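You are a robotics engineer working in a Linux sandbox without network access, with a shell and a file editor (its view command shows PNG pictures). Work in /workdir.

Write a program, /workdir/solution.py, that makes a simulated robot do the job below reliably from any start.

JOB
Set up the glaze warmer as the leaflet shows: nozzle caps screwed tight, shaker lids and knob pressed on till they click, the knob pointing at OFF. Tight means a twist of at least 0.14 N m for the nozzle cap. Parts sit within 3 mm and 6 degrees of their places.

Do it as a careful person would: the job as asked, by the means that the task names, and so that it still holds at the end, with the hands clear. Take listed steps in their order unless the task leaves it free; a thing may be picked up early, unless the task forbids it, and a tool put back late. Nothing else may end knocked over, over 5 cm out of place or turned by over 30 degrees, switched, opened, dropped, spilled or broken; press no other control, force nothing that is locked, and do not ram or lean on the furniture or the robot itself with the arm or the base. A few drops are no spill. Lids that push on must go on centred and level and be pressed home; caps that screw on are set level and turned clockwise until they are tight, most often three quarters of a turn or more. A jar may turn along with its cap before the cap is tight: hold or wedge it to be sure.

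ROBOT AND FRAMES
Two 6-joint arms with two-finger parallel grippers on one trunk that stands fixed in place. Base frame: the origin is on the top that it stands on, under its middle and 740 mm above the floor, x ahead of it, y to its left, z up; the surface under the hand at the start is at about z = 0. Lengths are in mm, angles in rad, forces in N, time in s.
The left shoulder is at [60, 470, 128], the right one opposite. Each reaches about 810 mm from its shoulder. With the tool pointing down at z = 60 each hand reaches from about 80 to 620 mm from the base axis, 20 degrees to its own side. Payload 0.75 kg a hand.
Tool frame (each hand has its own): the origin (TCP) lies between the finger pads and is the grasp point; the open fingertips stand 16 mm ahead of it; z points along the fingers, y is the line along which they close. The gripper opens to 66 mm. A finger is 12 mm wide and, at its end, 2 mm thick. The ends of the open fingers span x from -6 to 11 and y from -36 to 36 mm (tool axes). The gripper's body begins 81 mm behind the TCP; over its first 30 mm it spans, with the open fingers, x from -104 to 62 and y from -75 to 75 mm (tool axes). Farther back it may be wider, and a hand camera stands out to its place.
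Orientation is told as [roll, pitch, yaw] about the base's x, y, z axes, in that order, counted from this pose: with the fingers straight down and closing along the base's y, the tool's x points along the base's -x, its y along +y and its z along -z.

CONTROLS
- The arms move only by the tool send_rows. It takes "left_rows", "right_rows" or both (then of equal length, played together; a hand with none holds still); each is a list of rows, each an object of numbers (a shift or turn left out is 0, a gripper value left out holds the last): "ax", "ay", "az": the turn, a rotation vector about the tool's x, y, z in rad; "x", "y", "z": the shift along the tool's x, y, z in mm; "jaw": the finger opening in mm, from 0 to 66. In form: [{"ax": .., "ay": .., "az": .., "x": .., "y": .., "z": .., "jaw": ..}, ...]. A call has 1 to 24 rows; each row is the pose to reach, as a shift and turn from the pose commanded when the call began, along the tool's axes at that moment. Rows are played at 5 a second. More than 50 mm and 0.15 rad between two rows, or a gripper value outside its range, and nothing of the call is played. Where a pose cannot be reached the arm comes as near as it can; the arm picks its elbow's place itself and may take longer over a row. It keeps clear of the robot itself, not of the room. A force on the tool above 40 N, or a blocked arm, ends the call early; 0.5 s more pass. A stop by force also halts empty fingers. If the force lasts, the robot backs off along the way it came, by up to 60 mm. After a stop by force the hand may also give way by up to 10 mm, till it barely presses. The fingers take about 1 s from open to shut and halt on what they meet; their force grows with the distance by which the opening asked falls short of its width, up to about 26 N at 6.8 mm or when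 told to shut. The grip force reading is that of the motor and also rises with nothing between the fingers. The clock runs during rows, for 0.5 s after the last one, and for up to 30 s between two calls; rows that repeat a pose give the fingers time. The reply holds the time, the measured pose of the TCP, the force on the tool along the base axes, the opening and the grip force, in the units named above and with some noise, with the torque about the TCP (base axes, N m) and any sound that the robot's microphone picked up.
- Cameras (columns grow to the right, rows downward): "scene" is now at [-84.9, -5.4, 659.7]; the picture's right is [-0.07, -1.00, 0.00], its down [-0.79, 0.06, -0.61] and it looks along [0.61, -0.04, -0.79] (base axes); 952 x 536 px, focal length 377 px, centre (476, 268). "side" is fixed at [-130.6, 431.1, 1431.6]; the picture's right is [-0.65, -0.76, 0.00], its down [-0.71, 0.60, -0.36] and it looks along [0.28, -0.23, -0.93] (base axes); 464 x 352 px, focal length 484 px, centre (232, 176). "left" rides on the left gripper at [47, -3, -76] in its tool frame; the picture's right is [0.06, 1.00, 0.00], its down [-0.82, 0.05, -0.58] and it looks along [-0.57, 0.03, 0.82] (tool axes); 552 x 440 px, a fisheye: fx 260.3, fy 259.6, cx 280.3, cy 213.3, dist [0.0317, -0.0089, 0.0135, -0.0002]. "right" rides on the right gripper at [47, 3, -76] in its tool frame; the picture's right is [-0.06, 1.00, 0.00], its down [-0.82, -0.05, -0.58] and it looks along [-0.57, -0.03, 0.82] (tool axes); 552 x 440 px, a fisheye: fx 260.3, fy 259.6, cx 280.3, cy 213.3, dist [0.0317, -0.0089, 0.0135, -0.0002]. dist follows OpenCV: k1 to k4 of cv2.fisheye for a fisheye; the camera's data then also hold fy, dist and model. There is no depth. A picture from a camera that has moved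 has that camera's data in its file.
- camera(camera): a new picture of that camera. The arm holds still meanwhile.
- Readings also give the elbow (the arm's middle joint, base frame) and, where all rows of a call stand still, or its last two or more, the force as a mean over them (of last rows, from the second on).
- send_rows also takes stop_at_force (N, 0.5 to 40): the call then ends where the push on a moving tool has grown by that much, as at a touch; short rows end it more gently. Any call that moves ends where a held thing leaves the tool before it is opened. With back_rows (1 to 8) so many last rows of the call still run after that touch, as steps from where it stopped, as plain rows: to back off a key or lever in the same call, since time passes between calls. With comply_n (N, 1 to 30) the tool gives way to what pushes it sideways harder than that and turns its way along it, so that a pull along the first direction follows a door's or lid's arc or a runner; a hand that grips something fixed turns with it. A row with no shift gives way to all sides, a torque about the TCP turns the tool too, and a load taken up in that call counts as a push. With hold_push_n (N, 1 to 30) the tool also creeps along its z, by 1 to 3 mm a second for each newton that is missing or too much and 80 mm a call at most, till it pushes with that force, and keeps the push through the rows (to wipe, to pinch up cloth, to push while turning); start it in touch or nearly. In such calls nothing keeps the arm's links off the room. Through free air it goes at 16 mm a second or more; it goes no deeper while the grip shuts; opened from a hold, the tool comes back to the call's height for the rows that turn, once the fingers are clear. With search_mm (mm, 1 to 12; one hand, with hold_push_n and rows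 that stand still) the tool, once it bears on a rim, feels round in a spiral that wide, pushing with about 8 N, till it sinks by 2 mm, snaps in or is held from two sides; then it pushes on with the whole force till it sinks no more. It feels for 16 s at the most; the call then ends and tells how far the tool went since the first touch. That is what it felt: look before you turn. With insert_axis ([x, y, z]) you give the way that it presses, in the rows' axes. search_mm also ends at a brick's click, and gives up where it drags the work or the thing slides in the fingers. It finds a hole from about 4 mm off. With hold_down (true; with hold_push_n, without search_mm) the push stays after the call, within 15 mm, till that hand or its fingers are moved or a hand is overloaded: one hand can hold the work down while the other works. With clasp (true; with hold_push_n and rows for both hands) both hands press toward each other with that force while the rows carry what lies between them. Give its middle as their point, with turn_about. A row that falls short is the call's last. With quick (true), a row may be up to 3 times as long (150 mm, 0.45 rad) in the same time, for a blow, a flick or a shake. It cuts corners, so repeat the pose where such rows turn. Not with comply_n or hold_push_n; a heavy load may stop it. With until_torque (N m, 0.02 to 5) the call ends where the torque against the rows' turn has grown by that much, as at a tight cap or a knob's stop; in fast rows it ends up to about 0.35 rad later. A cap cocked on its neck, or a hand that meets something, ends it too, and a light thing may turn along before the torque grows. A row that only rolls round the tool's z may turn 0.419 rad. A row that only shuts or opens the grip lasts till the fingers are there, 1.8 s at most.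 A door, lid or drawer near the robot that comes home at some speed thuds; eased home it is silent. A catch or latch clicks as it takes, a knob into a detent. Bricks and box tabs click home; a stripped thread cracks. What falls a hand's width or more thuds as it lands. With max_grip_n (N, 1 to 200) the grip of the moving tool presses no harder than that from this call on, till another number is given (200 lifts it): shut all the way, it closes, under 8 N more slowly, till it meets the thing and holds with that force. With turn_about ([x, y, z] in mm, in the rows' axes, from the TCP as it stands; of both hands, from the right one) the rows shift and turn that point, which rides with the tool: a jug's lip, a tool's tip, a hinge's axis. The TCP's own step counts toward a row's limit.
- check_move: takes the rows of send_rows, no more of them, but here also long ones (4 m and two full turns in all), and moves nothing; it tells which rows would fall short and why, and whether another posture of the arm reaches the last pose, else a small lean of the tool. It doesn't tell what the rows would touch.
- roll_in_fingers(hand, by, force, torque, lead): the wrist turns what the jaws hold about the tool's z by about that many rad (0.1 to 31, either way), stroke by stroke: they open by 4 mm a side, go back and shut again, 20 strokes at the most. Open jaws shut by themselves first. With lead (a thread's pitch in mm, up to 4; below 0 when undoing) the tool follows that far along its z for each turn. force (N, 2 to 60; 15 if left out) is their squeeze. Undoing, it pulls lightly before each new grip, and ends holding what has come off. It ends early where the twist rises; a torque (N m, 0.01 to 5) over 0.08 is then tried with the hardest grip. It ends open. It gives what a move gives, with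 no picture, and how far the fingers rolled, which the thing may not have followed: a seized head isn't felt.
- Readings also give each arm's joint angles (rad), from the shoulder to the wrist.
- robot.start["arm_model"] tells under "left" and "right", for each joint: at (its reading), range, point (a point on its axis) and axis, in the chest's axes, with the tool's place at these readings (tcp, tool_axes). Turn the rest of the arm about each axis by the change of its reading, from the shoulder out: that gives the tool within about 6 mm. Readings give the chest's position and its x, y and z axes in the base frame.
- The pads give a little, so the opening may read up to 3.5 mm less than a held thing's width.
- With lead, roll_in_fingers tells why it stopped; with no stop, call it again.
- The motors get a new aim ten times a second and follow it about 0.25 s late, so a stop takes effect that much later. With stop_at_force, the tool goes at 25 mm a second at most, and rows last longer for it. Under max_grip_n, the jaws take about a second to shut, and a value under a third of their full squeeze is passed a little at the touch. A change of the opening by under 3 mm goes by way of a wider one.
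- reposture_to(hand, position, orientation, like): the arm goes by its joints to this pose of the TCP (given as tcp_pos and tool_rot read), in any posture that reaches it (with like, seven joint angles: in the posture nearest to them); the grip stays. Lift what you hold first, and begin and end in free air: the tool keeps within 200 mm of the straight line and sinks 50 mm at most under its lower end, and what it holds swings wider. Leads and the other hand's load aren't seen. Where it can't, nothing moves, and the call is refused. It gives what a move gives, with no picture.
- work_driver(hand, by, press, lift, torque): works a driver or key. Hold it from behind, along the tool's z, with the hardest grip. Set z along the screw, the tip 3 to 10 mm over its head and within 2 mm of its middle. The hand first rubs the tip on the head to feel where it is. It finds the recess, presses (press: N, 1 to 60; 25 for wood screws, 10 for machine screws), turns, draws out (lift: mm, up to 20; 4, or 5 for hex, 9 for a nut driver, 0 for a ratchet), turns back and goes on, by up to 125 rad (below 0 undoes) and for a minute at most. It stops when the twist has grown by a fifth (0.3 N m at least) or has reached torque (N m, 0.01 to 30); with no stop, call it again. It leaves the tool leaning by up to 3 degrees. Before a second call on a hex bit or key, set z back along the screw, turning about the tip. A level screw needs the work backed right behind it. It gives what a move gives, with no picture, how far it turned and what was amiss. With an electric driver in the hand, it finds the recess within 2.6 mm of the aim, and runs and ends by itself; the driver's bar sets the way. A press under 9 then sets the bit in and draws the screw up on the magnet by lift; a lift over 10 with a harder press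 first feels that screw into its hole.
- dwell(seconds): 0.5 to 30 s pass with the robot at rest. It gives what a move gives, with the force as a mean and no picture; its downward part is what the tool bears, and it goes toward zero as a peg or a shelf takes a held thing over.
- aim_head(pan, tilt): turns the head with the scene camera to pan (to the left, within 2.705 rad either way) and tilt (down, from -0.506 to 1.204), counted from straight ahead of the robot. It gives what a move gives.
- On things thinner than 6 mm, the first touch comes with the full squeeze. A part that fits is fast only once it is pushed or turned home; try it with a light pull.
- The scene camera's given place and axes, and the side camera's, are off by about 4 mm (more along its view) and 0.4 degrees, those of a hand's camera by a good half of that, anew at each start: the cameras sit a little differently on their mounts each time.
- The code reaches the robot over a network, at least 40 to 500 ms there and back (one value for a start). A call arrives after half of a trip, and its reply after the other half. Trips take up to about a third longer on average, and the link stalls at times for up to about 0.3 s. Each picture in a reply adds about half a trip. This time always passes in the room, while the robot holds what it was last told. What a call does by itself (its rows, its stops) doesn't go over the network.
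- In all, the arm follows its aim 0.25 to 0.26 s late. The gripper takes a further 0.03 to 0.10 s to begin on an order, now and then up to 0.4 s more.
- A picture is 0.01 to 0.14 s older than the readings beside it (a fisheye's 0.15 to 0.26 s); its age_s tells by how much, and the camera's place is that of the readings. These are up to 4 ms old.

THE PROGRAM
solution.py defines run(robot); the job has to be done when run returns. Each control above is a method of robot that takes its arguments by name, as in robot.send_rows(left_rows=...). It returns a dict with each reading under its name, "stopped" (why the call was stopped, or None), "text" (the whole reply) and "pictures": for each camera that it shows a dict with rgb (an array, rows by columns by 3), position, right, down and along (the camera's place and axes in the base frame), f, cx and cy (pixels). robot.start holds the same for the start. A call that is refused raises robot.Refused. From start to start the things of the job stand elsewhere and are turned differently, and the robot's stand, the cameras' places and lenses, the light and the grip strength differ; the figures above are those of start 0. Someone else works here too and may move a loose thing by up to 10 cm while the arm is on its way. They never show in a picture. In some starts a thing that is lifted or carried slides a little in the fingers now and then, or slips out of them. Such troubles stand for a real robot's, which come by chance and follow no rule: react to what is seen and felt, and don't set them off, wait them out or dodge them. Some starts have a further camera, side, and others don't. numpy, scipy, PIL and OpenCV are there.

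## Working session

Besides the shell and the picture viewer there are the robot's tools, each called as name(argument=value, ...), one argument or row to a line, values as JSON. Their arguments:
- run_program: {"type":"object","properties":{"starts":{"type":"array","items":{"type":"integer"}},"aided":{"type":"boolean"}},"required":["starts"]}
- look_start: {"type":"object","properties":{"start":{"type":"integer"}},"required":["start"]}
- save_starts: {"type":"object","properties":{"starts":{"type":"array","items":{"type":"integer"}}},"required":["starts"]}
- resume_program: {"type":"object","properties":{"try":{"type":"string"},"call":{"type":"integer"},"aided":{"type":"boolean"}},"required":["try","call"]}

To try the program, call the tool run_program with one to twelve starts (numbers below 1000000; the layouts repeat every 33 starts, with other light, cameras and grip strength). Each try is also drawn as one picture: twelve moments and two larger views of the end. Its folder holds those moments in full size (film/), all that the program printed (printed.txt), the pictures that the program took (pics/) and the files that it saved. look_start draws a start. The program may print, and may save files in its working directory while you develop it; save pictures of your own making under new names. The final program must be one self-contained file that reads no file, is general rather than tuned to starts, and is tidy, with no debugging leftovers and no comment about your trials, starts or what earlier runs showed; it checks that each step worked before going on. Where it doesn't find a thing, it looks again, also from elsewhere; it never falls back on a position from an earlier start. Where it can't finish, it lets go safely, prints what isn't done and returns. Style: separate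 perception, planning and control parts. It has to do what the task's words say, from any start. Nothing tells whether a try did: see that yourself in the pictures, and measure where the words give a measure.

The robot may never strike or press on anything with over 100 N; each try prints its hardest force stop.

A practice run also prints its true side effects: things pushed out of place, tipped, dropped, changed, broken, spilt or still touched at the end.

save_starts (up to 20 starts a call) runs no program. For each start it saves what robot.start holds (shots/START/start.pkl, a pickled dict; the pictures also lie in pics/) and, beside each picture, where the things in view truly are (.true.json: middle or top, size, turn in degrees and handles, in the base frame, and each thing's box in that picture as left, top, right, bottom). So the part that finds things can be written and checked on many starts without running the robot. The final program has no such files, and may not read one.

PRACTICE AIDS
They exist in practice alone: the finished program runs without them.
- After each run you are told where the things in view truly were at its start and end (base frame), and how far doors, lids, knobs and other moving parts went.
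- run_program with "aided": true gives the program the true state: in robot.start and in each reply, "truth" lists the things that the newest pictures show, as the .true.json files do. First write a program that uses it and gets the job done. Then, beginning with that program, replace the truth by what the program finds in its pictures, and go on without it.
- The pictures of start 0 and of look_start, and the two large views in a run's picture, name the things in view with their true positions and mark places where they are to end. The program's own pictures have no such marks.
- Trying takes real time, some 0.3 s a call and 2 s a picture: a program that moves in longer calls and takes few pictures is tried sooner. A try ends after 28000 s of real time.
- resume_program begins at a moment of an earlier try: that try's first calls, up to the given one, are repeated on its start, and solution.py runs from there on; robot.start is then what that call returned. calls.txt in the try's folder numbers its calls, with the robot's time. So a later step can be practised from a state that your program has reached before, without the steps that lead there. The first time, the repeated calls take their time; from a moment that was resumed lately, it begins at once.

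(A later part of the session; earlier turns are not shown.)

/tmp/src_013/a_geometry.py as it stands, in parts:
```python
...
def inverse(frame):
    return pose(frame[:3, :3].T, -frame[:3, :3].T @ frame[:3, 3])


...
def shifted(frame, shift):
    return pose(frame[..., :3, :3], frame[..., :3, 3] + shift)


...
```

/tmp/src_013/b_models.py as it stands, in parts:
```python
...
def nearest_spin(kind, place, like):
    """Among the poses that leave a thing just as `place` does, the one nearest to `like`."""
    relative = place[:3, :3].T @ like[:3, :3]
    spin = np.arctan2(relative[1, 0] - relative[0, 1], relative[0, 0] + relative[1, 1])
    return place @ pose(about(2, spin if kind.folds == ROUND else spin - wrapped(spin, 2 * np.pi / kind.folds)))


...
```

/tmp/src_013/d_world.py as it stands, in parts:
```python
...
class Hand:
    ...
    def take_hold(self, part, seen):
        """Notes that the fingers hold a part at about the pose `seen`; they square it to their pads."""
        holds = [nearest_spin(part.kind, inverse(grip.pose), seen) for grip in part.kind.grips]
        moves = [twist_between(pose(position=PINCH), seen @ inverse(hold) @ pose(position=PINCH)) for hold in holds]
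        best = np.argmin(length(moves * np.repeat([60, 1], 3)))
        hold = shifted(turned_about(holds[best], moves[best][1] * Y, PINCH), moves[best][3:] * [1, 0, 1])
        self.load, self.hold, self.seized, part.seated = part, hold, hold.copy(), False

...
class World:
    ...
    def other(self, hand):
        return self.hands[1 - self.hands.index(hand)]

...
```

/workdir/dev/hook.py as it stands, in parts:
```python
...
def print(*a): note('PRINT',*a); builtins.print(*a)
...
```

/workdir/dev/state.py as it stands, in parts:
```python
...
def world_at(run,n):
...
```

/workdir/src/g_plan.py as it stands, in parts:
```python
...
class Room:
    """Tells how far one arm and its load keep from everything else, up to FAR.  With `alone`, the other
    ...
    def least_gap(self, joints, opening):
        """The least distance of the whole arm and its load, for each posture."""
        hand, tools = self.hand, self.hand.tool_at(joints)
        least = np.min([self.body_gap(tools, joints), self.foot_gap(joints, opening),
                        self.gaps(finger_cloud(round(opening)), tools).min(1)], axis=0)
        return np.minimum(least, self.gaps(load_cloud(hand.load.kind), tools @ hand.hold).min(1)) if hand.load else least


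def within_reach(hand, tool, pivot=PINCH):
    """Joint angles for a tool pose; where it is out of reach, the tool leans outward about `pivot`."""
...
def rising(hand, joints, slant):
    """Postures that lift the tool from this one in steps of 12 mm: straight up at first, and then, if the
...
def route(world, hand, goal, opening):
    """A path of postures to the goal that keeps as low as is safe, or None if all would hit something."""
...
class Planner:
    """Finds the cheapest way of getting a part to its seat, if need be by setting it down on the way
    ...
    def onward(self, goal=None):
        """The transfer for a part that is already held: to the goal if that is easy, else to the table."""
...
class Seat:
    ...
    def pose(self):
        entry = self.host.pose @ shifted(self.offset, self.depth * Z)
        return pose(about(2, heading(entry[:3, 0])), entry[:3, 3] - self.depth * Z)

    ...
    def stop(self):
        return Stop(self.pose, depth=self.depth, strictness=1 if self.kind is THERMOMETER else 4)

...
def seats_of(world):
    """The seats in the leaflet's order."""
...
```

```bash
cd /workdir && F='grep -vE look|route'; awk '$1>=497 && $1<=530' runs/013_start35/notes.txt | $F | cut -c1-180; echo; awk '$1>=614 && $1<=620' runs/013_start35/notes.txt | $F | cut -c1-180; echo; awk '$1>=471 && $1<=481' runs/013_start47/notes.txt | $F| cut -c1-180
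```

```text
497 867    pic 147 shaker lid true [  22.0 -283.0   20.0] tilt 0 yaw -90.0 est-true [-0.6 -0.9  0.2] tilt 0.2
497 867   steer [ 0.4  0.0  0.1  0.1 -1.0 -1.6]
498 869   mv r 4 dq [ -6.8   3.5   5.3  20.3  -1.6 -26.9] miss [-1.5 -0.9 -6.7 -9.4  5.9  6.7] lead [  4.0  -1.2   6.6  13.1 -11.8  -7.3] ++++-- free F5
498 869   steer [ 0.1  0.1 -0.1 -1.5  0.1 -1.6]
499 871   mv r 4 dq [ 1.5  0.9  6.7  9.4 -5.9 -6.7] miss [ 2.3 -2.3  0.6 -6.8 -1.7 11.0] lead [  0.9   0.8   2.9  12.5  -6.1 -13.6] ++++-- free F6
500 873  gap 42.3 43.0
501 878   mv r 19 dq [  711.2   467.1 -1207.0  -855.8   390.9  1760.0] miss [-0.4 10.0  3.4  3.6 -3.6 -2.2] lead [  2.3 -15.0  -0.2  -1.9  -3.4   3.9] +0+--+ free F3
502 878    load 0.78 [-0.2  0.4 -0.4  0.7  0.0 -1.2] 0.80 [-0.2  0.5 -0.2  0.8  0.0 -1.3]
502 878    pic 148 shaker lid true [-53.0  38.0 130.0] tilt 1 yaw -115.0 est-true [-0.4 -0.2 -0.1] tilt 1.0
502 878   steer [  0.8  -0.6  -0.6   0.5   0.7 -11.2]
503 880   mv r 4 dq [  2.6  -5.9  54.4 -15.0 -64.4  21.5] miss [-6.7  5.3 -3.1  6.3  4.6 -8.3] lead [  1.8 -10.4   5.5  -8.0  -9.5  12.1] -++--+ free F7
504 880    load 0.75 [-0.0  0.3 -0.1  0.7 -0.0 -1.2] 0.76 [-0.3  0.5 -0.5  0.8  0.0 -1.4]
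504 880    pic 149 shaker lid true [-50.0  38.0 115.0] tilt 1 yaw -115.0 est-true [ 0.3 -0.9  1.0] tilt 0.4
504 880   steer [ 0.2 -0.3  0.3 -3.2  1.2  2.8]
505 882   mv r 5 dq [ 6.9 -5.6  2.8 -5.5 -2.5  3.4] miss [ 0.9  2.9  4.8 -0.6 -1.2  7.3] lead [ -3.9 -11.8  -1.8  -3.6  -6.0  -1.0] -++--+ free F7
505 882   steer [ 0.3 -0.3  0.3  0.8  0.7  3.6]
506 884   mv r 5 dq [-0.9 -2.9 -4.8  0.6  1.2 -7.3] miss [-1.9  0.2 -4.3  0.5 -1.8  0.4] lead [ -1.5 -11.6   6.7  -4.4  -5.6   4.0] -++--+ free F5
506 884   steer [-0.3  0.1  0.1 -1.5 -0.8 -1.7]
507 885   mv r 5 dq [ 1.9 -0.2  4.3 -0.5  1.8 -0.4] miss [ -0.6   9.3 -19.3  -2.3  10.0   0.8] lead [ -2.1 -20.0  22.1  -1.8 -16.0   3.4] -++--+ free F4
507 885   aimed [ 0.0  0.1  0.1 -1.5 -1.7 -0.9]
508 887   mv r 4 dq [ -0.6   6.2  35.7  -0.8 -42.2   3.0] miss [  0.7   2.3 -12.4  -3.0  -0.5   3.1] lead [ -3.1 -14.2  17.2   0.0  -6.7   0.8] 0++0-0 touch F15
509 887    load 0.54 [ 0.5  2.1 -0.0  1.1 -0.0  0.4] 0.83 [ 0.2 10.3 -0.1  1.7 -0.0 -2.2]
509 887    pic 150 shaker lid true [-50.0  43.0 109.0] tilt 10 yaw -114.0 est-true [-0.3 -0.2  0.6] tilt 9.3
509 887 PRINT in mount <run_path>.Setback: the shaker lid has slid in the fingers
509 887 PRINT the shaker lid has slid in the fingers
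509 887 PLAN shaker lid right final cost 5.6 lean 31 40 [273.1 122.0 109.6]
510 890   mv r 7 dq [ -65.9 -130.8  194.8  294.7 -211.1 -500.2] miss [-1.1  2.4 -2.0  6.3  5.5 -2.7] lead [ -1.3 -53.2   6.8  -1.0 -12.7  -0.6] --++-- free F18
511 890    load 0.84 [ 0.2  1.1 -0.1  0.3 -0.0 -0.4] 0.84 [ 0.1  1.1 -0.1  0.3 -0.0 -0.4]
511 890    pic 151 shaker lid true [-53.0  40.0 137.0] tilt 2 yaw -97.0 est-true [-0.2 -1.6 -0.0] tilt 1.4
511 890   steer [  1.3  -0.3  -0.1   0.4   0.1 -18.4]
512 892   mv r 5 dq [ -1.6   4.1  66.3  28.4 -90.5 -31.0] miss [ 0.5  2.0 -0.9  3.5 -6.9 -4.9] lead [  3.2 -13.3   6.7  -1.8  -3.2   4.1] ++++-- free F5
513 892    load 0.78 [ 0.3  1.0  0.0  0.3 -0.0 -0.3] 0.78 [ 0.2  1.0 -0.1  0.3 -0.0 -0.3]
513 892    pic 152 shaker lid true [-52.0  41.0 118.0] tilt 0 yaw -97.0 est-true [-0.2 -1.1  1.2] tilt 0.2
513 892   steer [-0.2 -0.1  0.2 -0.6 -1.5 -0.8]
514 894   mv r 4 dq [ 0.3 -3.4  6.9 -0.9  0.1 -3.1] miss [ 1.4 -4.9  2.5 -0.7 -0.4  3.2] lead [ 1.8 -8.0  3.7  0.1 -7.4 -1.5] ++++-- free F7
514 894   steer [-0.2 -0.0  0.1  0.9  0.1 -2.1]
515 895   mv r 4 dq [-1.4  4.9 -2.5  0.7  0.4 -3.2] miss [ 1.2 -0.9  5.3  1.5 -5.1 -1.0] lead [ 1.3 -9.7  0.1 -1.8 -2.7  1.2] ++++-- free F6
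515 895   steer [-0.0 -0.0 -0.0  0.9  0.1  1.0]
516 897   mv r 5 dq [-1.2  0.9 -5.3 -1.5  5.1  1.0] miss [  3.0  -0.7   0.2 -10.7  -2.4   5.4] lead [-1.0 -9.8  3.8  9.7 -3.9 -4.8] ++++-- free F7
516 897   aimed [ 0.0  0.4 -0.1  0.3 -0.4 -0.4]
517 898   mv r 4 dq [  0.2  13.4  23.8  10.9 -36.4 -13.8] miss [-0.5 -6.9 -4.4  0.6  0.6 -2.2] lead [-0.8 -3.5  8.2  0.0 -6.0  1.3] 0+++-- touch F10
518 898    load 0.75 [ 0.6  2.3  0.1  0.3 -0.1 -0.3] 0.75 [ 0.5  2.5  0.0  0.4 -0.0 -0.5]
518 898    pic 153 shaker lid true [-53.0  41.0 110.0] tilt 2 yaw -97.0 est-true [ 0.2 -1.1  0.5] tilt 1.1
518 898  PECK lid of the yellow shaker 0 -2.6 -1.8
519 900   mv r 3 dq [ -0.3 -10.2 -19.2  -8.1  29.0  10.2] miss [-0.8  2.9 -2.0 -4.9  4.9 -1.5] lead [  0.3 -54.8  -4.9   0.0  -4.9   6.0] 0---++ touch F9
519 900   steer [ 1.3  0.8  0.8 -1.0 -1.1 -0.7]
520 902   mv r 5 dq [ -9.7  -9.2  27.5  64.4 -25.9 -61.9] miss [-1.1  5.9 -8.4 -3.6 -0.3  3.1] lead [  2.2 -16.0  12.3   4.2  -5.0  -4.0] ++++-- free F7
521 902    load 0.79 [ 0.7  2.8  0.2  0.3 -0.1 -0.4] 0.79 [ 1.4  3.0  0.7  0.5 -0.1 -0.6]
521 902    pic 154 shaker lid true [-51.0  40.0 118.0] tilt 1 yaw -96.0 est-true [ 0.0 -0.6  0.9] tilt 0.4
521 902   steer [ 0.4 -0.0  0.3 -2.3 -1.8 -0.5]
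522 904   mv r 4 dq [  0.8 -10.7  23.5  15.5 -17.6 -18.2] miss [-0.1 -0.2  9.1  0.1 -1.7 -5.6] lead [  2.0 -13.0  -1.8   3.1  -2.5   2.5] ++++-- free F7
522 904   steer [ 0.4  0.0 -0.2  0.6  1.9  3.5]
523 906   mv r 5 dq [ 0.1  0.2 -9.1 -0.1  1.7  5.6] miss [-1.9  0.9 -4.2  9.0  5.8 -7.2] lead [  3.8 -14.8   8.8  -5.9  -9.8   6.1] ++++-- free F5
523 906   steer [-0.0 -0.3 -0.1  0.1 -0.2 -0.8]
523 906   aimed [-0.0 -0.3 -0.1  0.1 -0.2 -0.8]
524 907   mv r 4 dq [  0.2  14.6  22.8  16.5 -35.7 -19.9] miss [ 1.8 -8.4  1.2 -4.0 -5.2  2.7] lead [ 1.9 -5.7  4.7  5.3 -0.3 -2.0] 0+++-- touch F10
525 907    load 0.76 [ 0.5  2.8 -0.0  0.4 -0.0 -0.5] 0.75 [ 0.3  2.9 -0.2  0.4 -0.0 -0.5]
525 907    pic 155 shaker lid true [-53.0  40.0 110.0] tilt 0 yaw -95.0 est-true [-0.2 -1.3  0.4] tilt 0.6
525 907  PECK lid of the yellow shaker 1 -2.1 -1.6
526 909   mv r 3 dq [ -0.2 -10.2 -17.4 -12.1  26.4  14.5] miss [ 0.4 -1.4  4.4 -1.8  0.1  0.9] lead [  1.6 -53.2  -9.6  -2.5  -0.3   5.0] 0---++ touch F8
526 909   steer [-0.4  0.1 -2.0  0.9  0.8 -1.2]
527 911   mv r 5 dq [  8.4   4.9  -7.7 -54.1  -0.8  79.1] miss [ 0.8 -5.5  0.4 -2.2  2.7  2.4] lead [ 2.0 -8.5  5.5  3.5 -8.2 -1.7] ++++-- free F5
528 911    load 0.88 [ 0.8  2.9  0.2  0.4 -0.0 -0.5] 0.89 [ 0.6  3.1  0.1  0.5 -0.0 -0.6]
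528 911    pic 156 shaker lid true [-54.0  39.0 120.0] tilt 1 yaw -97.0 est-true [ 0.8 -0.5  1.1] tilt 0.1
528 911   steer [-0.0 -0.1  0.4 -0.5 -0.9 -3.0]
529 913   mv r 4 dq [ -0.8   0.0  10.0   9.3  -8.2 -15.8] miss [-0.9 -0.1  1.5 -0.5 -3.7 -1.3] lead [  3.2 -10.1   4.2   3.4  -3.7   0.4] ++++-- free F5
529 913   steer [-0.1  0.1  0.0 -0.9  0.1  0.1]
530 914   mv r 4 dq [ 0.9  0.1 -1.5  0.5  3.7  1.3] miss [ -1.9  -5.1  17.6  12.6  -7.5 -10.7] lead [  4.6  -5.1 -12.4  -9.4   1.8  10.4] ++++-- free F3
530 914   steer [ 0.1 -0.3 -0.0  0.9  2.7  2.9]

614 1030   mv r 4 dq [  0.4  11.9  21.1  -4.2 -31.8  10.3] miss [ 0.3  2.1 -7.8 -3.4  2.9 -1.2] lead [ 2.6 -7.0  5.4 -1.9 -2.5  4.8] 0++--+ touch F5
615 1030    load 0.81 [-0.2 -0.1 -0.1  0.1 -0.1  0.3] 0.81 [-0.2 -0.1 -0.3  0.1 -0.1  0.5]
615 1030    pic 182 heat knob true [-46.0 -92.0  62.0] tilt 0 yaw -89.0 est-true [ 0.9  0.0 -1.4] tilt 0.3
615 1030  PECK heat knob 1 -6.1 -5.9
616 1031 TEXT send_rows heard: snap
616 1031  press 10 1 -1.5 [3.8, -4.8, 11.8]
617 1033 TEXT send_rows right hand out of reach, approached as far as the arm can: row 1 (row 1: the arm can't take that pose from this posture; short by 0.0 mm and 0.07 rad)
617 1033 PRINT a pose was out of reach
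620 1037   mv r 5 dq [ 23.8 -63.3 -74.7  10.2 135.2 -15.8] miss [-1.3 -0.7  1.8  2.0  3.1 -6.4] lead [  4.4 -45.5 -13.8  -1.9   1.6   4.3] +--++- free F8

471 972  gap 42.1 43.0
472 978   mv r 23 dq [  744.6   674.2 -1431.2     4.6   751.6 -1135.5] miss [  0.8  -5.6  15.3   2.7 -10.2   1.8] lead [  3.4 -40.7 -12.6   2.1   3.1  -5.5] +-++-- free F26
473 978    load 0.72 [ 0.5  2.2 -0.7  0.4 -0.1  6.0] 0.72 [ 0.5  2.1 -1.5  0.2 -0.2  6.4]
473 978    pic 141 shaker lid true [-54.0  38.0 129.0] tilt 1 yaw -15.0 est-true [-0.7 -0.8  0.7] tilt 2.3
473 978   steer [  2.0   1.0  -0.7   1.3   0.7 -11.3]
474 981   mv r 5 dq [-13.0 -24.7  79.5  26.0 -83.5  -1.4] miss [-1.4  5.5 -6.7 -3.8  0.1 -4.2] lead [ 4.8 -9.4  6.2  0.2 -4.1 -1.2] +++--- free F4
475 981    load 0.74 [-0.4  2.1  0.5  0.5  0.1  5.9] 0.77 [-0.3  2.2 -0.1  0.3  0.1  6.4]
475 981    pic 142 shaker lid true [-51.0  39.0 116.0] tilt 1 yaw -15.0 est-true [-0.6 -0.9  1.4] tilt 0.7
475 981   steer [ 0.2 -0.7  1.1 -1.8 -0.4  1.1]
476 984   mv r 5 dq [  7.5 -11.6  16.2 -10.1 -11.5 -12.1] miss [-1.1  4.6  2.6  1.4 -3.5 -5.4] lead [  5.5 -11.2  -1.7  -2.2   0.9   2.6] +++--- free F9
476 984   steer [ 0.2 -0.1 -0.2 -0.3  0.0  3.2]
477 986   mv r 5 dq [ 1.1 -4.6 -2.6 -1.4  3.5  5.4] miss [ 1.1 -0.5 -4.8 -1.3  4.0  4.8] lead [ 3.8 -9.2  5.2 -0.4 -5.1 -5.6] +++--- free F8
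477 986   steer [-0.0  0.1  0.2  0.2 -0.3 -1.7]
478 988   mv r 4 dq [-1.1  0.5  4.8  1.3 -4.0 -4.8] miss [-0.1  2.4 -9.5  1.6  6.6 -6.3] lead [  4.6 -11.2  10.6  -2.7  -8.8   3.8] +++--- free F7
478 988   aimed [-0.1 -0.1 -0.4  0.0 -0.8 -1.6]
479 990   mv r 4 dq [  0.5   2.7  43.9  -0.6 -47.2  -0.2] miss [  1.5   2.5 -12.2   0.5   4.2   0.3] lead [  2.6 -11.0  14.7  -2.2  -7.8   3.7] 00+0-0 touch F17
480 990    load 0.37 [-2.0  1.1 -0.0 -0.7  0.7  0.1] 0.79 [-0.2 15.5  0.8  2.9  0.0  5.2]
480 990    pic 143 shaker lid true [-53.0  41.0 108.0] tilt 12 yaw -13.0 est-true [-0.7 -0.8  0.5] tilt 13.0
480 990 PRINT in mount <run_path>.Setback: the shaker lid has slid in the fingers
480 990 PRINT the shaker lid has slid in the fingers
480 990 PLAN shaker lid right final cost 1.1 lean 3 16 [219.6  19.9 108.5]
481 994   mv r 9 dq [   1.8 -205.0  262.6  -17.9 -285.1  581.1] miss [ 0.2  1.8  1.7 -4.0 -0.6  2.0] lead [  4.3 -45.0   0.7   2.2  -3.0   2.5] 0-+--+ free F20
```

```bash
cd /workdir && python3 - <<'E'
import pickle,numpy as np
for run,r0 in (('35',613),('64',572)):
  log,snaps=pickle.load(open(f'/workdir/runs/013_start{run}/log.pkl','rb'))
  for i in range(r0,r0+8):
    n,k,r=log[i]
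    if n!='camera': print(i,n,r.get('right_tcp_pos'),r.get('right_tool_rot'),r.get('right_force'),r.get('right_finger_gap'),r.get('heard'),r['right_joint angles'],[{a:round(b,3) for a,b in x.items()} for x in k.get('right_rows',[])[-1:]])
E
grep -h "out of reach" runs/01[03]_*/notes.txt | grep TEXT | cut -c1-220; F='grep -vE look|route'; awk '$1>=394 && $1<=410' runs/013_start62/notes.txt | $F | cut -c1-180
```

```text
614 send_rows [285.8, -11.2, 76.8] [-0.014, -0.307, -0.002] [0.8, 1.8, 4.9] 12.2 None [1.227, 0.536, 0.0, 1.335, -0.314, 1.197, 1.333] [{'x': 3.95, 'y': 0.294, 'z': 11.831, 'ax': -0.004, 'ay': -0.0, 'az': -0.001}]
616 send_rows [286.8, -11.2, 71.2] [-0.007, -0.29, -0.018] [3.8, -4.8, 11.8] 12.2 snap [1.218, 0.543, 0.0, 1.339, -0.297, 1.187, 1.339] [{'x': 16.004, 'y': -2.218, 'z': 15.507, 'ax': 0.023, 'ay': 0.06, 'az': 0.01}]
617 send_rows [286.7, -11.0, 71.1] [-0.007, -0.288, -0.017] [0.0, 2.4, 1.3] 34.2 None [1.218, 0.543, 0.0, 1.339, -0.295, 1.187, 1.337] [{'x': 0.0, 'y': 0.0, 'z': 0.0, 'ax': 0.0, 'ay': 0.0, 'az': 0.0, 'jaw': 34.2}]
618 send_rows [286.7, -11.0, 71.1] [-0.007, -0.288, -0.017] [-0.2, 0.4, 0.7] 34.2 None [1.218, 0.543, 0.0, 1.339, -0.295, 1.187, 1.337] [{'x': 0.0, 'y': 0.0, 'z': 0.0, 'ax': 0.0, 'ay': 0.0, 'az': 0.0, 'jaw': 34.2}]
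619 reposture_to [286.1, -11.8, 71.2] [-0.01, -0.286, -0.019] [-3.5, -6.7, -3.5] 34.2 None [1.218, 0.543, 0.0, 1.339, -0.295, 1.192, 1.337] []
620 send_rows [273.8, -13.0, 123.7] [-0.012, -0.285, -0.016] [0.6, -0.2, -8.4] 34.2 None [1.241, 0.478, 0.0, 1.265, -0.281, 1.328, 1.314] [{'x': -5.391, 'y': -0.544, 'z': -65.601, 'ax': -0.021, 'ay': -0.004, 'az': 0.007}]
572 send_rows [283.9, -61.6, 86.8] [-0.005, -0.012, -0.029] [1.1, 2.3, 6.1] 12.1 None [1.075, 0.431, 0.0, 1.443, -0.014, 1.267, 1.108] [{'x': 0.96, 'y': 0.169, 'z': 0.311, 'ax': 0.001, 'ay': 0.001, 'az': -0.002}]
573 send_rows [283.8, -61.7, 73.8] [-0.003, -0.014, -0.03] [1.9, 2.4, 4.8] 12.1 None [1.075, 0.443, 0.0, 1.468, -0.016, 1.229, 1.11] [{'x': 0.208, 'y': 0.149, 'z': 13.273, 'ax': -0.0, 'ay': 0.0, 'az': -0.001}]
575 send_rows [284.1, -61.5, 69.0] [-0.004, -0.017, -0.03] [0.3, -3.0, 9.6] 12.1 snap [1.075, 0.449, 0.0, 1.477, -0.017, 1.213, 1.112] [{'x': 2.012, 'y': -5.216, 'z': 13.988, 'ax': 0.027, 'ay': 0.016, 'az': 0.003}]
576 send_rows [283.9, -61.9, 69.2] [-0.005, -0.016, -0.03] [-3.4, -7.1, -2.1] 34.5 None [1.075, 0.449, 0.0, 1.475, -0.017, 1.216, 1.112] [{'x': 0.0, 'y': 0.0, 'z': 0.0, 'ax': 0.0, 'ay': 0.0, 'az': 0.0, 'jaw': 34.1}]
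577 send_rows [284.0, -61.8, 69.3] [-0.005, -0.016, -0.03] [-3.3, -6.7, -2.3] 34.5 None [1.075, 0.449, 0.0, 1.475, -0.017, 1.216, 1.112] [{'x': 0.0, 'y': 0.0, 'z': 0.0, 'ax': 0.0, 'ay': 0.0, 'az': 0.0, 'jaw': 34.1}]
578 reposture_to [283.6, -61.6, 69.3] [-0.005, -0.014, -0.03] [-1.2, -1.3, -1.1] 34.5 None [1.075, 0.449, 0.0, 1.475, -0.014, 1.218, 1.11] []
579 send_rows [283.2, -63.1, 123.7] [-0.009, -0.016, -0.031] [-0.2, -1.0, -8.9] 34.5 None [1.077, 0.394, 0.0, 1.374, -0.017, 1.375, 1.11] [{'x': -0.28, 'y': 0.938, 'z': -65.219, 'ax': -0.017, 'ay': -0.013, 'az': 0.002}]
531 950 TEXT send_rows right hand out of reach, approached as far as the arm can: row 4 (row 4: the arm would meet the robot's body; short by 7.0 mm and 0.0 rad)
535 957 TEXT send_rows right hand out of reach, approached as far as the arm can: row 3 (row 3: the arm would meet the robot's body; short by 10.0 mm and 0.0 rad)
539 963 TEXT send_rows right hand out of reach, approached as far as the arm can: row 4 (row 4: the arm would meet the robot's body; short by 6.0 mm and 0.0 rad)
543 971 TEXT send_rows right hand out of reach, approached as far as the arm can: row 3 (row 3: the arm would meet the robot's body; short by 15.0 mm and 0.0 rad)
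547 977 TEXT send_rows right hand out of reach, approached as far as the arm can: row 5 (row 5: the arm would meet the robot's body; short by 6.0 mm and 0.0 rad)
112 228 TEXT send_rows left hand out of reach, approached as far as the arm can: row 2 (row 2: the arm would meet the robot's body; short by 13.0 mm and 0.0 rad)
116 236 TEXT send_rows left hand out of reach, approached as far as the arm can: row 3 (row 3: the arm would meet the robot's body; short by 17.0 mm and 0.0 rad)
120 244 TEXT send_rows left hand out of reach, approached as far as the arm can: row 3 (row 3: the arm would meet the robot's body; short by 17.0 mm and 0.0 rad)
124 252 TEXT send_rows left hand out of reach, approached as far as the arm can: row 3 (row 3: the arm would meet the robot's body; short by 18.0 mm and 0.0 rad)
128 260 TEXT send_rows left hand out of reach, approached as far as the arm can: row 3 (row 3: the arm would meet the robot's body; short by 17.0 mm and 0.0 rad)
132 268 TEXT send_rows left hand out of reach, approached as far as the arm can: row 3 (row 3: the arm would meet the robot's body; short by 15.0 mm and 0.0 rad)
136 277 TEXT send_rows left hand out of reach, approached as far as the arm can: row 3 (row 3: the arm would meet the robot's body; short by 18.0 mm and 0.0 rad)
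140 285 TEXT send_rows left hand out of reach, approached as far as the arm can: row 3 (row 3: the arm would meet the robot's body; short by 18.0 mm and 0.0 rad)
144 294 TEXT send_rows left hand out of reach, approached as far as the arm can: row 3 (row 3: the arm would meet the robot's body; short by 16.0 mm and 0.0 rad)
253 470 TEXT send_rows right hand out of reach, approached as far as the arm can: row 5 (row 5: the arm would meet the robot's body; short by 10.0 mm and 0.0 rad)
257 478 TEXT send_rows right hand out of reach, approached as far as the arm can: row 5 (row 5: the arm would meet the robot's body; short by 11.0 mm and 0.0 rad)
261 487 TEXT send_rows right hand out of reach, approached as far as the arm can: row 5 (row 5: the arm would meet the robot's body; short by 10.0 mm and 0.0 rad)
265 495 TEXT send_rows right hand out of reach, approached as far as the arm can: row 5 (row 5: the arm would meet the robot's body; short by 10.0 mm and 0.0 rad)
269 506 TEXT send_rows right hand out of reach, approached as far as the arm can: row 4 (row 4: the arm would meet the robot's body; short by 4.0 mm and 0.0 rad)
777 1435 TEXT send_rows right hand out of reach, approached as far as the arm can: row 15 (row 15: the arm would meet the robot's body; short by 5.0 mm and 0.0 rad)
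781 1439 TEXT send_rows right hand out of reach, approached as far as the arm can: row 1 (row 1: the arm would meet the robot's body; short by 8.0 mm and 0.0 rad)
783 1443 TEXT send_rows right hand out of reach, approached as far as the arm can: row 2 (row 2: the arm would meet the robot's body; short by 6.0 mm and 0.017 rad)
787 1448 TEXT send_rows right hand out of reach, approached as far as the arm can: row 3 (row 3: the arm would meet the robot's body; short by 20.0 mm and 0.0 rad)
791 1453 TEXT send_rows right hand out of reach, approached as far as the arm can: row 3 (row 3: the arm would meet the robot's body; short by 19.0 mm and 0.0 rad)
795 1461 TEXT send_rows right hand out of reach, approached as far as the arm can: row 5 (row 5: the arm would meet the robot's body; short by 4.0 mm and 0.0 rad)
132 260 TEXT send_rows left hand out of reach, approached as far as the arm can: row 16 (row 16: the arm would meet the robot's body; short by 4.0 mm and 0.0 rad)
136 267 TEXT send_rows left hand out of reach, approached as far as the arm can: row 2 (row 2: the arm would meet the robot's body; short by 20.0 mm and 0.017 rad)
138 272 TEXT send_rows left hand out of reach, approached as far as the arm can: row 2 (row 2: the arm would meet the robot's body; short by 4.0 mm and 0.017 rad)
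142 278 TEXT send_rows left hand out of reach, approached as far as the arm can: row 1 (row 1: the arm would meet the robot's body; short by 9.0 mm and 0.0 rad)
146 285 TEXT send_rows left hand out of reach, approached as far as the arm can: row 1 (row 1: the arm would meet the robot's body; short by 10.0 mm and 0.017 rad)
150 292 TEXT send_rows left hand out of reach, approached as far as the arm can: row 1 (row 1: the arm would meet the robot's body; short by 12.0 mm and 0.035 rad)
154 299 TEXT send_rows left hand out of reach, approached as far as the arm can: row 1 (row 1: the arm would meet the robot's body; short by 10.0 mm and 0.0 rad)
158 306 TEXT send_rows left hand out of reach, approached as far as the arm can: row 1 (row 1: the arm would meet the robot's body; short by 12.0 mm and 0.017 rad)
162 312 TEXT send_rows left hand out of reach, approached as far as the arm can: row 1 (row 1: the arm would meet the robot's body; short by 9.0 mm and 0.0 rad)
108 232 TEXT send_rows left hand out of reach, approached as far as the arm can: row 3 (row 3: the arm would meet the robot's body; short by 6.0 mm and 0.0 rad)
112 238 TEXT send_rows left hand out of reach, approached as far as the arm can: row 3 (row 3: the arm would meet the robot's body; short by 7.0 mm and 0.0 rad)
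116 244 TEXT send_rows left hand out of reach, approached as far as the arm can: row 3 (row 3: the arm would meet the robot's body; short by 8.0 mm and 0.0 rad)
120 249 TEXT send_rows left hand out of reach, approached as far as the arm can: row 3 (row 3: the arm would meet the robot's body; short by 10.0 mm and 0.0 rad)
124 255 TEXT send_rows left hand out of reach, approached as far as the arm can: row 3 (row 3: the arm would meet the robot's body; short by 7.0 mm and 0.0 rad)
129 269 TEXT send_rows left hand out of reach, approached as far as the arm can: row 3 (row 3: the arm would meet the robot's body; short by 10.0 mm and 0.0 rad)
134 280 TEXT send_rows left hand out of reach, approached as far as the arm can: row 3 (row 3: the arm would meet the robot's body; short by 9.0 mm and 0.0 rad)
138 286 TEXT send_rows left hand out of reach, approached as far as the arm can: row 3 (row 3: the arm would meet the robot's body; short by 7.0 mm and 0.0 rad)
142 295 TEXT send_rows left hand out of reach, approached as far as the arm can: row 3 (row 3: the arm would meet the robot's body; short by 7.0 mm and 0.0 rad)
736 1258 TEXT send_rows right hand out of reach, approached as far as the arm can: row 3 (row 3: the arm would meet the robot's body; short by 4.0 mm and 0.0 rad)
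740 1262 TEXT send_rows right hand out of reach, approached as far as the arm can: row 3 (row 3: the arm would meet the robot's body; short by 4.0 mm and 0.0 rad)
744 1267 TEXT send_rows right hand out of reach, approached as far as the arm can: row 3 (row 3: the arm would meet the robot's body; short by 13.0 mm and 0.0 rad)
809 1364 TEXT send_rows right hand out of reach, approached as far as the arm can: row 1 (row 1: the arm can't take that pose from this posture; short by 0.0 mm and 0.07 rad)
617 1033 TEXT send_rows right hand out of reach, approached as far as the arm can: row 1 (row 1: the arm can't take that pose from this posture; short by 0.0 mm and 0.07 rad)
576 1054 TEXT send_rows right hand out of reach, approached as far as the arm can: row 1 (row 1: the arm can't take that pose from this posture; short by 0.0 mm and 0.052 rad)
394 691   mv r 5 dq [ 0.2 -5.2 -2.5  0.3  5.5 -4.3] miss [ 0.6  4.9  5.5 -0.8  0.2  1.6] lead [  2.1 -17.5  -4.6   2.6  -3.9  -3.3] ++++-- free F11
394 691   steer [ 0.6 -0.2  0.0  0.9  1.7  5.3]
395 693   mv r 5 dq [-0.6 -4.9 -5.5  0.8 -0.2 -1.6] miss [-1.3 -1.9  9.4 -0.2 -7.2 -0.9] lead [  3.7 -13.6  -9.3   2.4   2.7  -1.6] ++++-- free F11
395 693   aimed [ 0.0  0.0  0.1 -0.6  1.0  1.8]
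396 694   mv r 4 dq [  0.1   8.2  23.3   1.2 -31.3  -2.8] miss [ 1.3 -7.4  1.5  1.3 -3.0  0.2] lead [ 2.3 -8.6 -2.7  0.5 -0.1 -2.3] 0++0-0 touch F7
397 694    load 0.90 [-0.1  0.8  0.0  1.1  0.1 -1.1] 0.90 [-0.1  0.9  0.0  1.3  0.1 -1.3]
397 694    pic 117 red shaker true [-54.0  98.0  81.0] tilt 1 yaw -123.0 est-true [ 0.3 -0.9  0.6] tilt 0.2
397 694  PECK red shaker 0 -3.4 -3.3
398 696   mv r 3 dq [ -1.1  13.9   5.2   4.7 -16.7  -4.7] miss [ 0.4 -5.3 -3.7  0.1  7.8 -3.8] lead [ -2.8 -10.8   2.5   2.2 -10.9   1.7] 0+++-- touch F5
399 696    load 0.90 [-0.1  0.8  0.0  1.1  0.0 -1.2] 0.90 [-0.1  0.9  0.0  1.3  0.1 -1.3]
399 696    pic 118 red shaker true [-53.0  98.0  76.0] tilt 1 yaw -123.0 est-true [-0.7 -0.1  0.7] tilt 0.2
400 698   mv r 2 dq [ 0.1 -3.3 -7.7 -1.1 10.9  1.6] miss [ 0.5 -4.2  7.4 -2.9 -5.2  1.8] lead [ -3.4 -50.0 -18.0  -1.6   8.4   1.2] 00-0+0 touch F17
401 699   mv r 3 dq [ -2.3  12.6   5.5   8.9 -16.2  -4.5] miss [ -1.6 -11.8   0.4   1.6   6.3  -5.4] lead [-0.8 -4.3 -1.6  0.7 -9.4  3.3] 0+++-- touch F7
402 699    load 0.90 [-0.1  0.7  0.0  1.1  0.0 -1.2] 0.90 [ 0.2  0.8  0.5  1.4  0.0 -1.5]
402 699    pic 119 red shaker true [-52.0  98.0  79.0] tilt 1 yaw -123.0 est-true [-0.6 -0.7  0.4] tilt 0.5
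403 700   mv r 2 dq [ 0.1 -3.3 -7.7 -1.1 10.9  1.6] miss [-0.2  3.2 -0.6  3.2  4.4 -2.1] lead [ -0.7 -57.3 -10.0  -7.7  -1.2   5.1] 00-0+0 touch F11
404 702   mv r 3 dq [  1.9  14.4   3.2  -3.9 -16.2   6.1] miss [ -1.8 -11.1   0.2   2.3   4.3  -4.3] lead [ 4.8 -4.9 -1.4 -6.8 -7.4  7.3] 0+00-+ touch F7
405 702    load 0.90 [-0.1  0.6  0.0  1.1  0.1 -1.2] 0.90 [-0.1  0.7  0.0  1.2  0.1 -1.3]
405 702    pic 120 red shaker true [-52.0  98.0  79.0] tilt 1 yaw -123.0 est-true [-0.7 -0.2  0.2] tilt 0.5
406 703   mv r 2 dq [ 0.1 -3.2 -7.8 -0.9 10.9  1.5] miss [ 2.7 -3.6  8.1 -6.0 -2.5  2.0] lead [  2.0 -50.5 -18.8   1.5   5.7   1.0] 00-0+0 touch F10
406 703 PRINT in mount <run_path>.Setback: the red shaker sticks on its way in
406 703 PRINT the red shaker sticks on its way in
406 703 PLAN red shaker right final cost 3.3 lean 31 31 [271.6 130.8  79.2]
407 705   mv r 5 dq [ 23.2  -7.7 -81.7 -94.9  92.7 188.4] miss [ 1.2 -2.2  4.7 -7.9  2.6  2.5] lead [  1.7 -51.7 -15.3   3.4   0.6   0.5] +---++ free F9
408 705    load 0.88 [ 0.0 -0.6  0.0 -0.1 -0.0 -0.1] 0.88 [ 0.0 -0.7  0.0 -0.1 -0.0 -0.2]
408 705    pic 121 red shaker true [-53.0  97.0 109.0] tilt 1 yaw -130.0 est-true [ 0.5  0.4 -0.3] tilt 1.2
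408 705   steer [ -0.9   0.8   0.1  -1.1   0.3 -17.7]
409 708   mv r 5 dq [ -1.7  26.7   5.1  11.0 -12.6  -5.9] miss [-2.2 -6.8 -4.5  5.2  1.7 -3.3] lead [-1.0 -9.1  2.9 -1.9 -5.8  4.7] -+++-+ free F3
410 708    load 0.89 [ 0.1 -0.6 -0.0 -0.1 -0.1 -0.1] 0.89 [ 0.0 -0.6 -0.1 -0.1 -0.1 -0.1]
410 708    pic 122 red shaker true [-53.0  98.0  97.0] tilt 1 yaw -129.0 est-true [0.5 0.8 0.4] tilt 0.4
410 708   steer [-0.4  0.1  0.0 -0.8 -0.8 -6.4]
```

```bash
cd /workdir && sed -n '1,60p' src/b_models.py; cat dev/state.py; cat dev/noway.py; F='grep -vE look|steer|mv'; awk '$1>=128 && $1<=160' runs/013_start44/notes.txt | $F | cut -c1-180;  awk '$1>=376 && $1<=425' runs/013_start44/notes.txt | $F | cut -c1-180
```

```text
DOWN = np.diag([-1.0, 1.0, -1.0])
PINCH = np.array([3.7, 0.0, 11.0])
TOWARD_CAMERA = unit([43, 0, -87])
FULL_GAP, EMPTY_GAP = 66.0, 1.5
FISHEYE_CIRCLE = 280
GRIPPER_ROW = 405
EDGE_SLOPE = 0.05


@dataclass(eq=False)
class Grip:
    """A way to hold a part: the tool's pose in the part's frame, the width held, and a penalty."""
    pose: np.ndarray
    width: float
    cost: float


def grips(point, width, headings, tilts, cost=0.0):
    """Grips that pinch a part at `point`, from above and leaning to either side (degrees)."""
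    rotations = [turn(Z * angle * DEG) @ turn(Y * tilt * DEG) @ DOWN
                 for angle in headings for tilt in sorted({*tilts, *np.negative(tilts)})]
    return [Grip(pose(rotation, point - rotation @ PINCH), width, cost) for rotation in rotations]


def side_on(choices, penalty, blind=20 * DEG):
    """The grips, with a penalty on those in which the hand's camera sees the part end-on."""
    return [Grip(grip.pose, grip.width, grip.cost + penalty * (grip.pose[2, :3] @ TOWARD_CAMERA > np.cos(blind)))
            for grip in choices]


@dataclass(eq=False)
class Kind:
    """A sort of thing.  Its frame has the origin under its middle and z up as it is mounted."""
    name: str
    solids: list
    colour: int
    bounds: list                    # rounded boxes that enclose it: x0, x1, y0, y1, z0, z1, corner radius
    folds: int = 1                  # how many turns about z leave it as it is; ROUND for all
    rests: tuple = ((0, 0),)        # how it can lie on a level top: tilt and spin in degrees
    grips: list = field(default_factory=list)
    squat: bool = False             # whether it falls back onto its foot when let go at a slant

    def __post_init__(self):
        self.bounds = np.array(self.bounds, float)
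        self.rests = [turn(Y * tilt * DEG) @ turn(Z * spin * DEG) for tilt, spin in self.rests]
        self.spins = np.array([pose(turn(Z * 2 * np.pi * k / self.folds)) for k in range(self.folds)])
        corners = np.vstack([solid.corners for solid in self.solids])
        self.centre = (corners.min(0) + corners.max(0)) / 2
        self.radius = length(corners - self.centre).max()
        self.shell = corners[ConvexHull(corners).vertices]
        edges = np.vstack([solid.points for solid in self.solids])
        self.outside = np.r_[farthest_apart(self.shell, 32), farthest_apart(edges, 72)]


def nearest_spin(kind, place, like):
    """Among the poses that leave a thing just as `place` does, the one nearest to `like`."""
    relative = place[:3, :3].T @ like[:3, :3]
    spin = np.arctan2(relative[1, 0] - relative[0, 1], relative[0, 0] + relative[1, 1])
    return place @ pose(about(2, spin if kind.folds == ROUND else spin - wrapped(spin, 2 * np.pi / kind.folds)))
"""world as it was after a look"""
from view import *
UN=np.r_[DEG,DEG,DEG,1,1,1]
def world_at(run,n):
    d,log,sn,files=load_run(run); p,s,parts,w=snap(run,n); W=World(log[0][2]); W.parts=parts; W.warmer=w; W.leaflet=Thing(LEAFLET,s['leaflet'])
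    for t,q in zip(parts,s['parts']): t.doubt=q[3]
    m=[r for _,_,r in log[:n] if 'left_tcp_pos' in r][-1]
    for h in W.hands: h.read(m)
    h=W.hands[s['cam']=='right']; h.mount=s['mount']; h.hold=s['hold']; h.seized=s['seized']; h.load=None if s['load'] is None else parts[s['load']]
    h.drift.learn(h.joints,(np.zeros(6),spread(3*DEG,10)),(twist_between(h.chain.forward(h.joints),p.pose@inverse(h.mount)),spread(.1*DEG,.2)))
    return W,h,p
import sys; ks=sys.argv[1:]; sys.argv=sys.argv[:1]
exec(open('/workdir/dev/mock.py').read())
_r=route
def route(world,hand,goal,opening):
    p=_r(world,hand,goal,opening)
    if p is None:
        room=Room(world,hand); ends=np.array([hand.joints,goal]); print([f.name for f in traceback.extract_stack()][-5:],hand.load and hand.load.kind.name,opening,'\n',ends*10,'\n',hand.tool_at(ends)[:,:3,3],hand.tool_at(ends)[:,:3,2])
        for e in ends:
            T=hand.tool_at(e); up=straight(hand,T,shifted(T,Z*max(340-T[2,3],1))); ts=hand.tool_at(up)
            print(' body',room.body_gap(ts,up),'\n foot',room.foot_gap(up,opening),'\n fing',room.gaps(finger_cloud(round(opening)),ts).min(1),'\n all',room.least_gap(up,opening))
        raise SystemExit
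    return p
for k in ks:
    cache=pickle.load(open(f'/workdir/dev/worlds/{k}.pkl','rb')); R=Mock(pickle.load(open(f'/workdir/shots/{k}/start.pkl','rb'))); J=Job(R); J.run()
130 280    pic 43 chocolate bottle true [43.0 73.0 97.0] tilt 0 yaw 0.0 est-true [ 0.3 -0.7  0.6] tilt 0.2
130 280  confirm 0.88 0.88 [-0.1 -0.1  0.1 -0.0 -1.6 -0.4] [ 0.3 -0.1  0.1 -0.0 -1.1 -0.9]
130 280 SEATED chocolate bottle
130 280 PLAN strawberry bottle left final cost 1.9 lean 15 15 [116.3 222.1  59.1]
130 280  route left gap 25.0 top 373
133 290    pic 44 strawberry bottle true [-158.0  249.0   59.0] tilt 0 yaw -79.0 est-true [ 0.2 -0.1  0.3] tilt 0.1
135 293    pic 45 strawberry bottle true [-158.0  249.0   59.0] tilt 0 yaw -79.0 est-true [0.0 0.5 0.4] tilt 0.2
136 296  gap 41.7 42.0
136 296 PRINT in mount <run_path>.Setback: the left arm finds no free way
136 296 PRINT the left arm finds no free way
136 296 PLAN strawberry bottle left final cost 1.7 lean 14 15 [118.2 225.6  59.4]
136 296 PRINT in mount <run_path>.Setback: the left arm finds no free way
136 296 PRINT the left arm finds no free way
136 296 PLAN strawberry bottle left final cost 1.9 lean 14 15 [118.2 225.6  59.4]
136 296 PRINT in mount <run_path>.Setback: the left arm finds no free way
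136 296 PRINT the left arm finds no free way
136 296  route left gap 25.0 top 373
139 313    load 0.82 [ 0.2  0.5 -0.2  1.4 -0.2 -0.6] 0.82 [ 0.2  0.5 -0.2  1.4 -0.2 -0.6]
139 313    pic 46 strawberry bottle true [ 73.0 483.0  78.0] tilt 1 yaw -89.0 est-true [ 0.0  0.4 -1.2] tilt 1.0
144 320    pic 47 strawberry bottle true [ 73.0 484.0  59.0] tilt 0 yaw -90.0 est-true [ 1.0 -0.0  0.0] tilt 0.0
144 320 PLAN strawberry bottle left final cost 2.6 lean 15 15 [349.9 460.3  59.0]
144 320  route left gap 25.0 top 156
146 323    pic 48 strawberry bottle true [ 73.0 484.0  59.0] tilt 0 yaw -90.0 est-true [ 0.9 -0.2  0.0] tilt 0.0
148 325    pic 49 strawberry bottle true [ 73.0 484.0  59.0] tilt 0 yaw -90.0 est-true [ 0.5  0.0 -0.0] tilt 0.0
149 328  gap 41.4 42.0
149 328  route left gap 25.0 top 305
151 333    load 0.83 [ 0.1 -0.2 -0.0 -0.9 -0.0 -0.8] 0.83 [ 0.1 -0.2 -0.0 -0.9 -0.0 -0.8]
151 333    pic 50 strawberry bottle true [ 43.0  14.0 172.0] tilt 0 yaw -180.0 est-true [ 0.8 -1.6 -0.5] tilt 0.3
153 336    load 0.82 [ 0.1 -0.3 -0.0 -0.9 -0.0 -1.0] 0.82 [ 0.0 -0.3 -0.2 -0.9  0.0 -1.0]
153 336    pic 51 strawberry bottle true [ 43.0  15.0 156.0] tilt 0 yaw 180.0 est-true [ 0.2 -0.8 -0.1] tilt 0.2
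156 342   aimed [-0.3  0.1 -0.0  0.0 -1.5  0.8]
158 343    load 0.83 [ 0.2  0.6  0.0  0.6 -0.2 -1.3] 0.83 [ 0.2  0.6  0.0  0.6 -0.2 -1.3]
158 343    pic 52 strawberry bottle true [ 42.0  16.0 144.0] tilt 0 yaw 180.0 est-true [ 0.3 -0.9 -0.3] tilt 0.8
158 343  PECK strawberry bottle 0 -6.8 -6.2
376 756  route right gap 25.0 top 370
378 761    pic 109 yellow shaker true [-159.0 -329.0   20.0] tilt 90 yaw 95.0 est-true [-0.7 -0.5  0.4] tilt 89.5
380 764    pic 110 yellow shaker true [-159.0 -332.0   20.0] tilt 90 yaw 95.0 est-true [-0.6  0.2  0.6] tilt 89.4
382 767  gap 63.3 60.0
384 771 PRINT the fingers missed the yellow shaker
384 771  cant yellow shaker -0.25
384 771 PLAN yellow shaker right [ 131.2 -301.2   19.9] cost 37.3 lean 33 0 [ 117.2 -355.7   20.6]
384 771  route right gap 25.0 top 79
386 778    pic 111 yellow shaker true [-158.0 -331.0   20.0] tilt 90 yaw 93.0 est-true [-0.1 -0.4  0.6] tilt 89.4
388 781    pic 112 yellow shaker true [-158.0 -331.0   20.0] tilt 90 yaw 93.0 est-true [ 0.0 -0.5  0.7] tilt 89.3
389 783  gap 63.5 60.0
391 786 PRINT the fingers missed the yellow shaker
391 786  cant yellow shaker -0.25
391 786 PLAN yellow shaker right [ 131.2 -301.2   19.9] cost 37.5 lean 33 0 [ 118.8 -355.4   20.7]
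391 786  route right gap 25.0 top 80
393 795    pic 113 yellow shaker true [-157.0 -330.0   20.0] tilt 90 yaw 90.0 est-true [ 0.2 -0.3  0.7] tilt 89.4
395 798    pic 114 yellow shaker true [-157.0 -330.0   20.0] tilt 90 yaw 90.0 est-true [-0.1 -0.2  0.8] tilt 89.3
397 802  gap 63.3 60.0
399 804 PRINT the fingers missed the yellow shaker
399 804 PLAN yellow shaker right [ 140.0 -200.0   19.9] cost 37.6 lean 36 20 [ 119.7 -354.1   20.8]
399 804  route right gap 25.0 top 80
401 814    pic 115 yellow shaker true [-155.0 -329.0   20.0] tilt 90 yaw 87.0 est-true [-0.5  0.1  0.8] tilt 89.3
403 816    pic 116 yellow shaker true [-155.0 -329.0   20.0] tilt 90 yaw 87.0 est-true [-0.4 -0.6  0.7] tilt 89.3
405 820  gap 38.7 40.0
405 820  route right gap 6.1 top 87
407 823    load 0.80 [ 0.5 -0.3 -0.1 -0.6  0.2  0.5] 0.81 [ 0.3 -0.5 -0.3 -0.6  0.3  0.6]
407 823    pic 117 yellow shaker true [-168.0 -175.0   36.0] tilt 92 yaw 90.0 est-true [-1.5 -1.7  3.9] tilt 90.5
412 830    pic 118 yellow shaker true [-164.0 -171.0   20.0] tilt 90 yaw 89.0 est-true [-0.8 -1.1  0.1] tilt 90.0
412 830 PLAN yellow shaker right final cost 11.7 lean 45 45 [ 111.8 -196.0   20.1]
412 830  route right gap 21.8 top 101
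415 840    pic 119 yellow shaker true [-164.0 -171.0   20.0] tilt 90 yaw 89.0 est-true [ 1.0 -1.5  0.4] tilt 89.7
417 843    pic 120 yellow shaker true [-164.0 -171.0   20.0] tilt 90 yaw 89.0 est-true [-0.4 -3.3  0.8] tilt 89.6
419 847  gap 38.6 40.0
419 847  route right gap 25.0 top 317
422 857    load 0.86 [ 0.7 -0.2 -0.0 -0.3 -0.5 -0.7] 0.86 [ 1.4 -0.2  0.5 -0.3 -0.4 -0.7]
422 857    pic 121 yellow shaker true [-54.0  35.0 107.0] tilt 1 yaw -40.0 est-true [ 0.7 -0.6 -0.0] tilt 1.3
424 860    load 0.85 [ 0.8 -0.2 -0.0 -0.4 -0.5 -0.7] 0.85 [ 0.8 -0.2 -0.0 -0.4 -0.5 -0.7]
424 860    pic 122 yellow shaker true [-55.0  38.0  90.0] tilt 1 yaw -39.0 est-true [ 0.5 -0.3  0.4] tilt 0.1
```

```bash
cd /workdir && cat > /tmp/t1.py <<'E'
import sys; sys.path.insert(0,'/workdir/dev')
from state import *
np.set_printoptions(precision=1,suppress=True,linewidth=220)
W,h,p=world_at('013_44',135)
part=W.parts[3]; h.gap=41.7; h.take_hold(part,inverse(h.tool)@part.pose)
seat=seats_of(W)[4]; tr=Planner(W,part).onward(seat.stop())
place=nearest_spin(part.kind,tr.stop.pose,tr.release@h.hold)
goal=within_reach(h,shifted(place,77*Z)@inverse(h.hold),h.hold[:3,3])
print(h.joints,goal,W.warmer.pose[:3,3],W.other(h).joints)
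room=Room(W,h); print(room.least_gap(np.array([h.joints,goal]),42), route(W,h,goal,42) is None)
for e in (h.joints,goal):
  for sl in (0,.4):
    up=rising(h,e,sl); print(room.least_gap(up,42)); print(up[-1])
E
OMP_NUM_THREADS=1 python3 /tmp/t1.py
```

```text
[ 1.5 -0.2  2.3 -0.3  1.1  1.8] [ 1.   0.5  0.9  0.1  1.5 -0.5] [276.5 -23.7   0. ] [ 0.  -0.5  1.5 -0.   1.8  0. ]
[0.3 9.1] True
[  0.3   5.7   0.3  -4.5  -8.7 -12.3 -15.3 -17.8 -19.7 -21.2 -22.1 -22.6 -22.7 -22.3 -21.4 -20.1 -18.4 -16.3 -13.7 -10.6  -7.1  -3. ]
[ 1.5 -0.3  1.5 -0.2  2.   1.6]
[ 0.3  5.7  0.3  0.1  0.5  1.5  3.   5.   7.5 10.4 13.8 17.7 22.1 25.  25.  25.  25.  25.  25.  25.  25.  25. ]
[ 1.5  0.   1.2 -0.3  2.   1.5]
[ 9.1 15.2 16.5 20.  25.  25.  25.  25.  25.  25.  25.  25. ]
[ 1.   0.5  0.6  0.2  1.6 -0.5]
[ 9.1 15.2 16.5 20.  25.  25.  25.  25.  25.  25.  25.  25. ]
[ 1.   0.5  0.6  0.2  1.6 -0.5]
```

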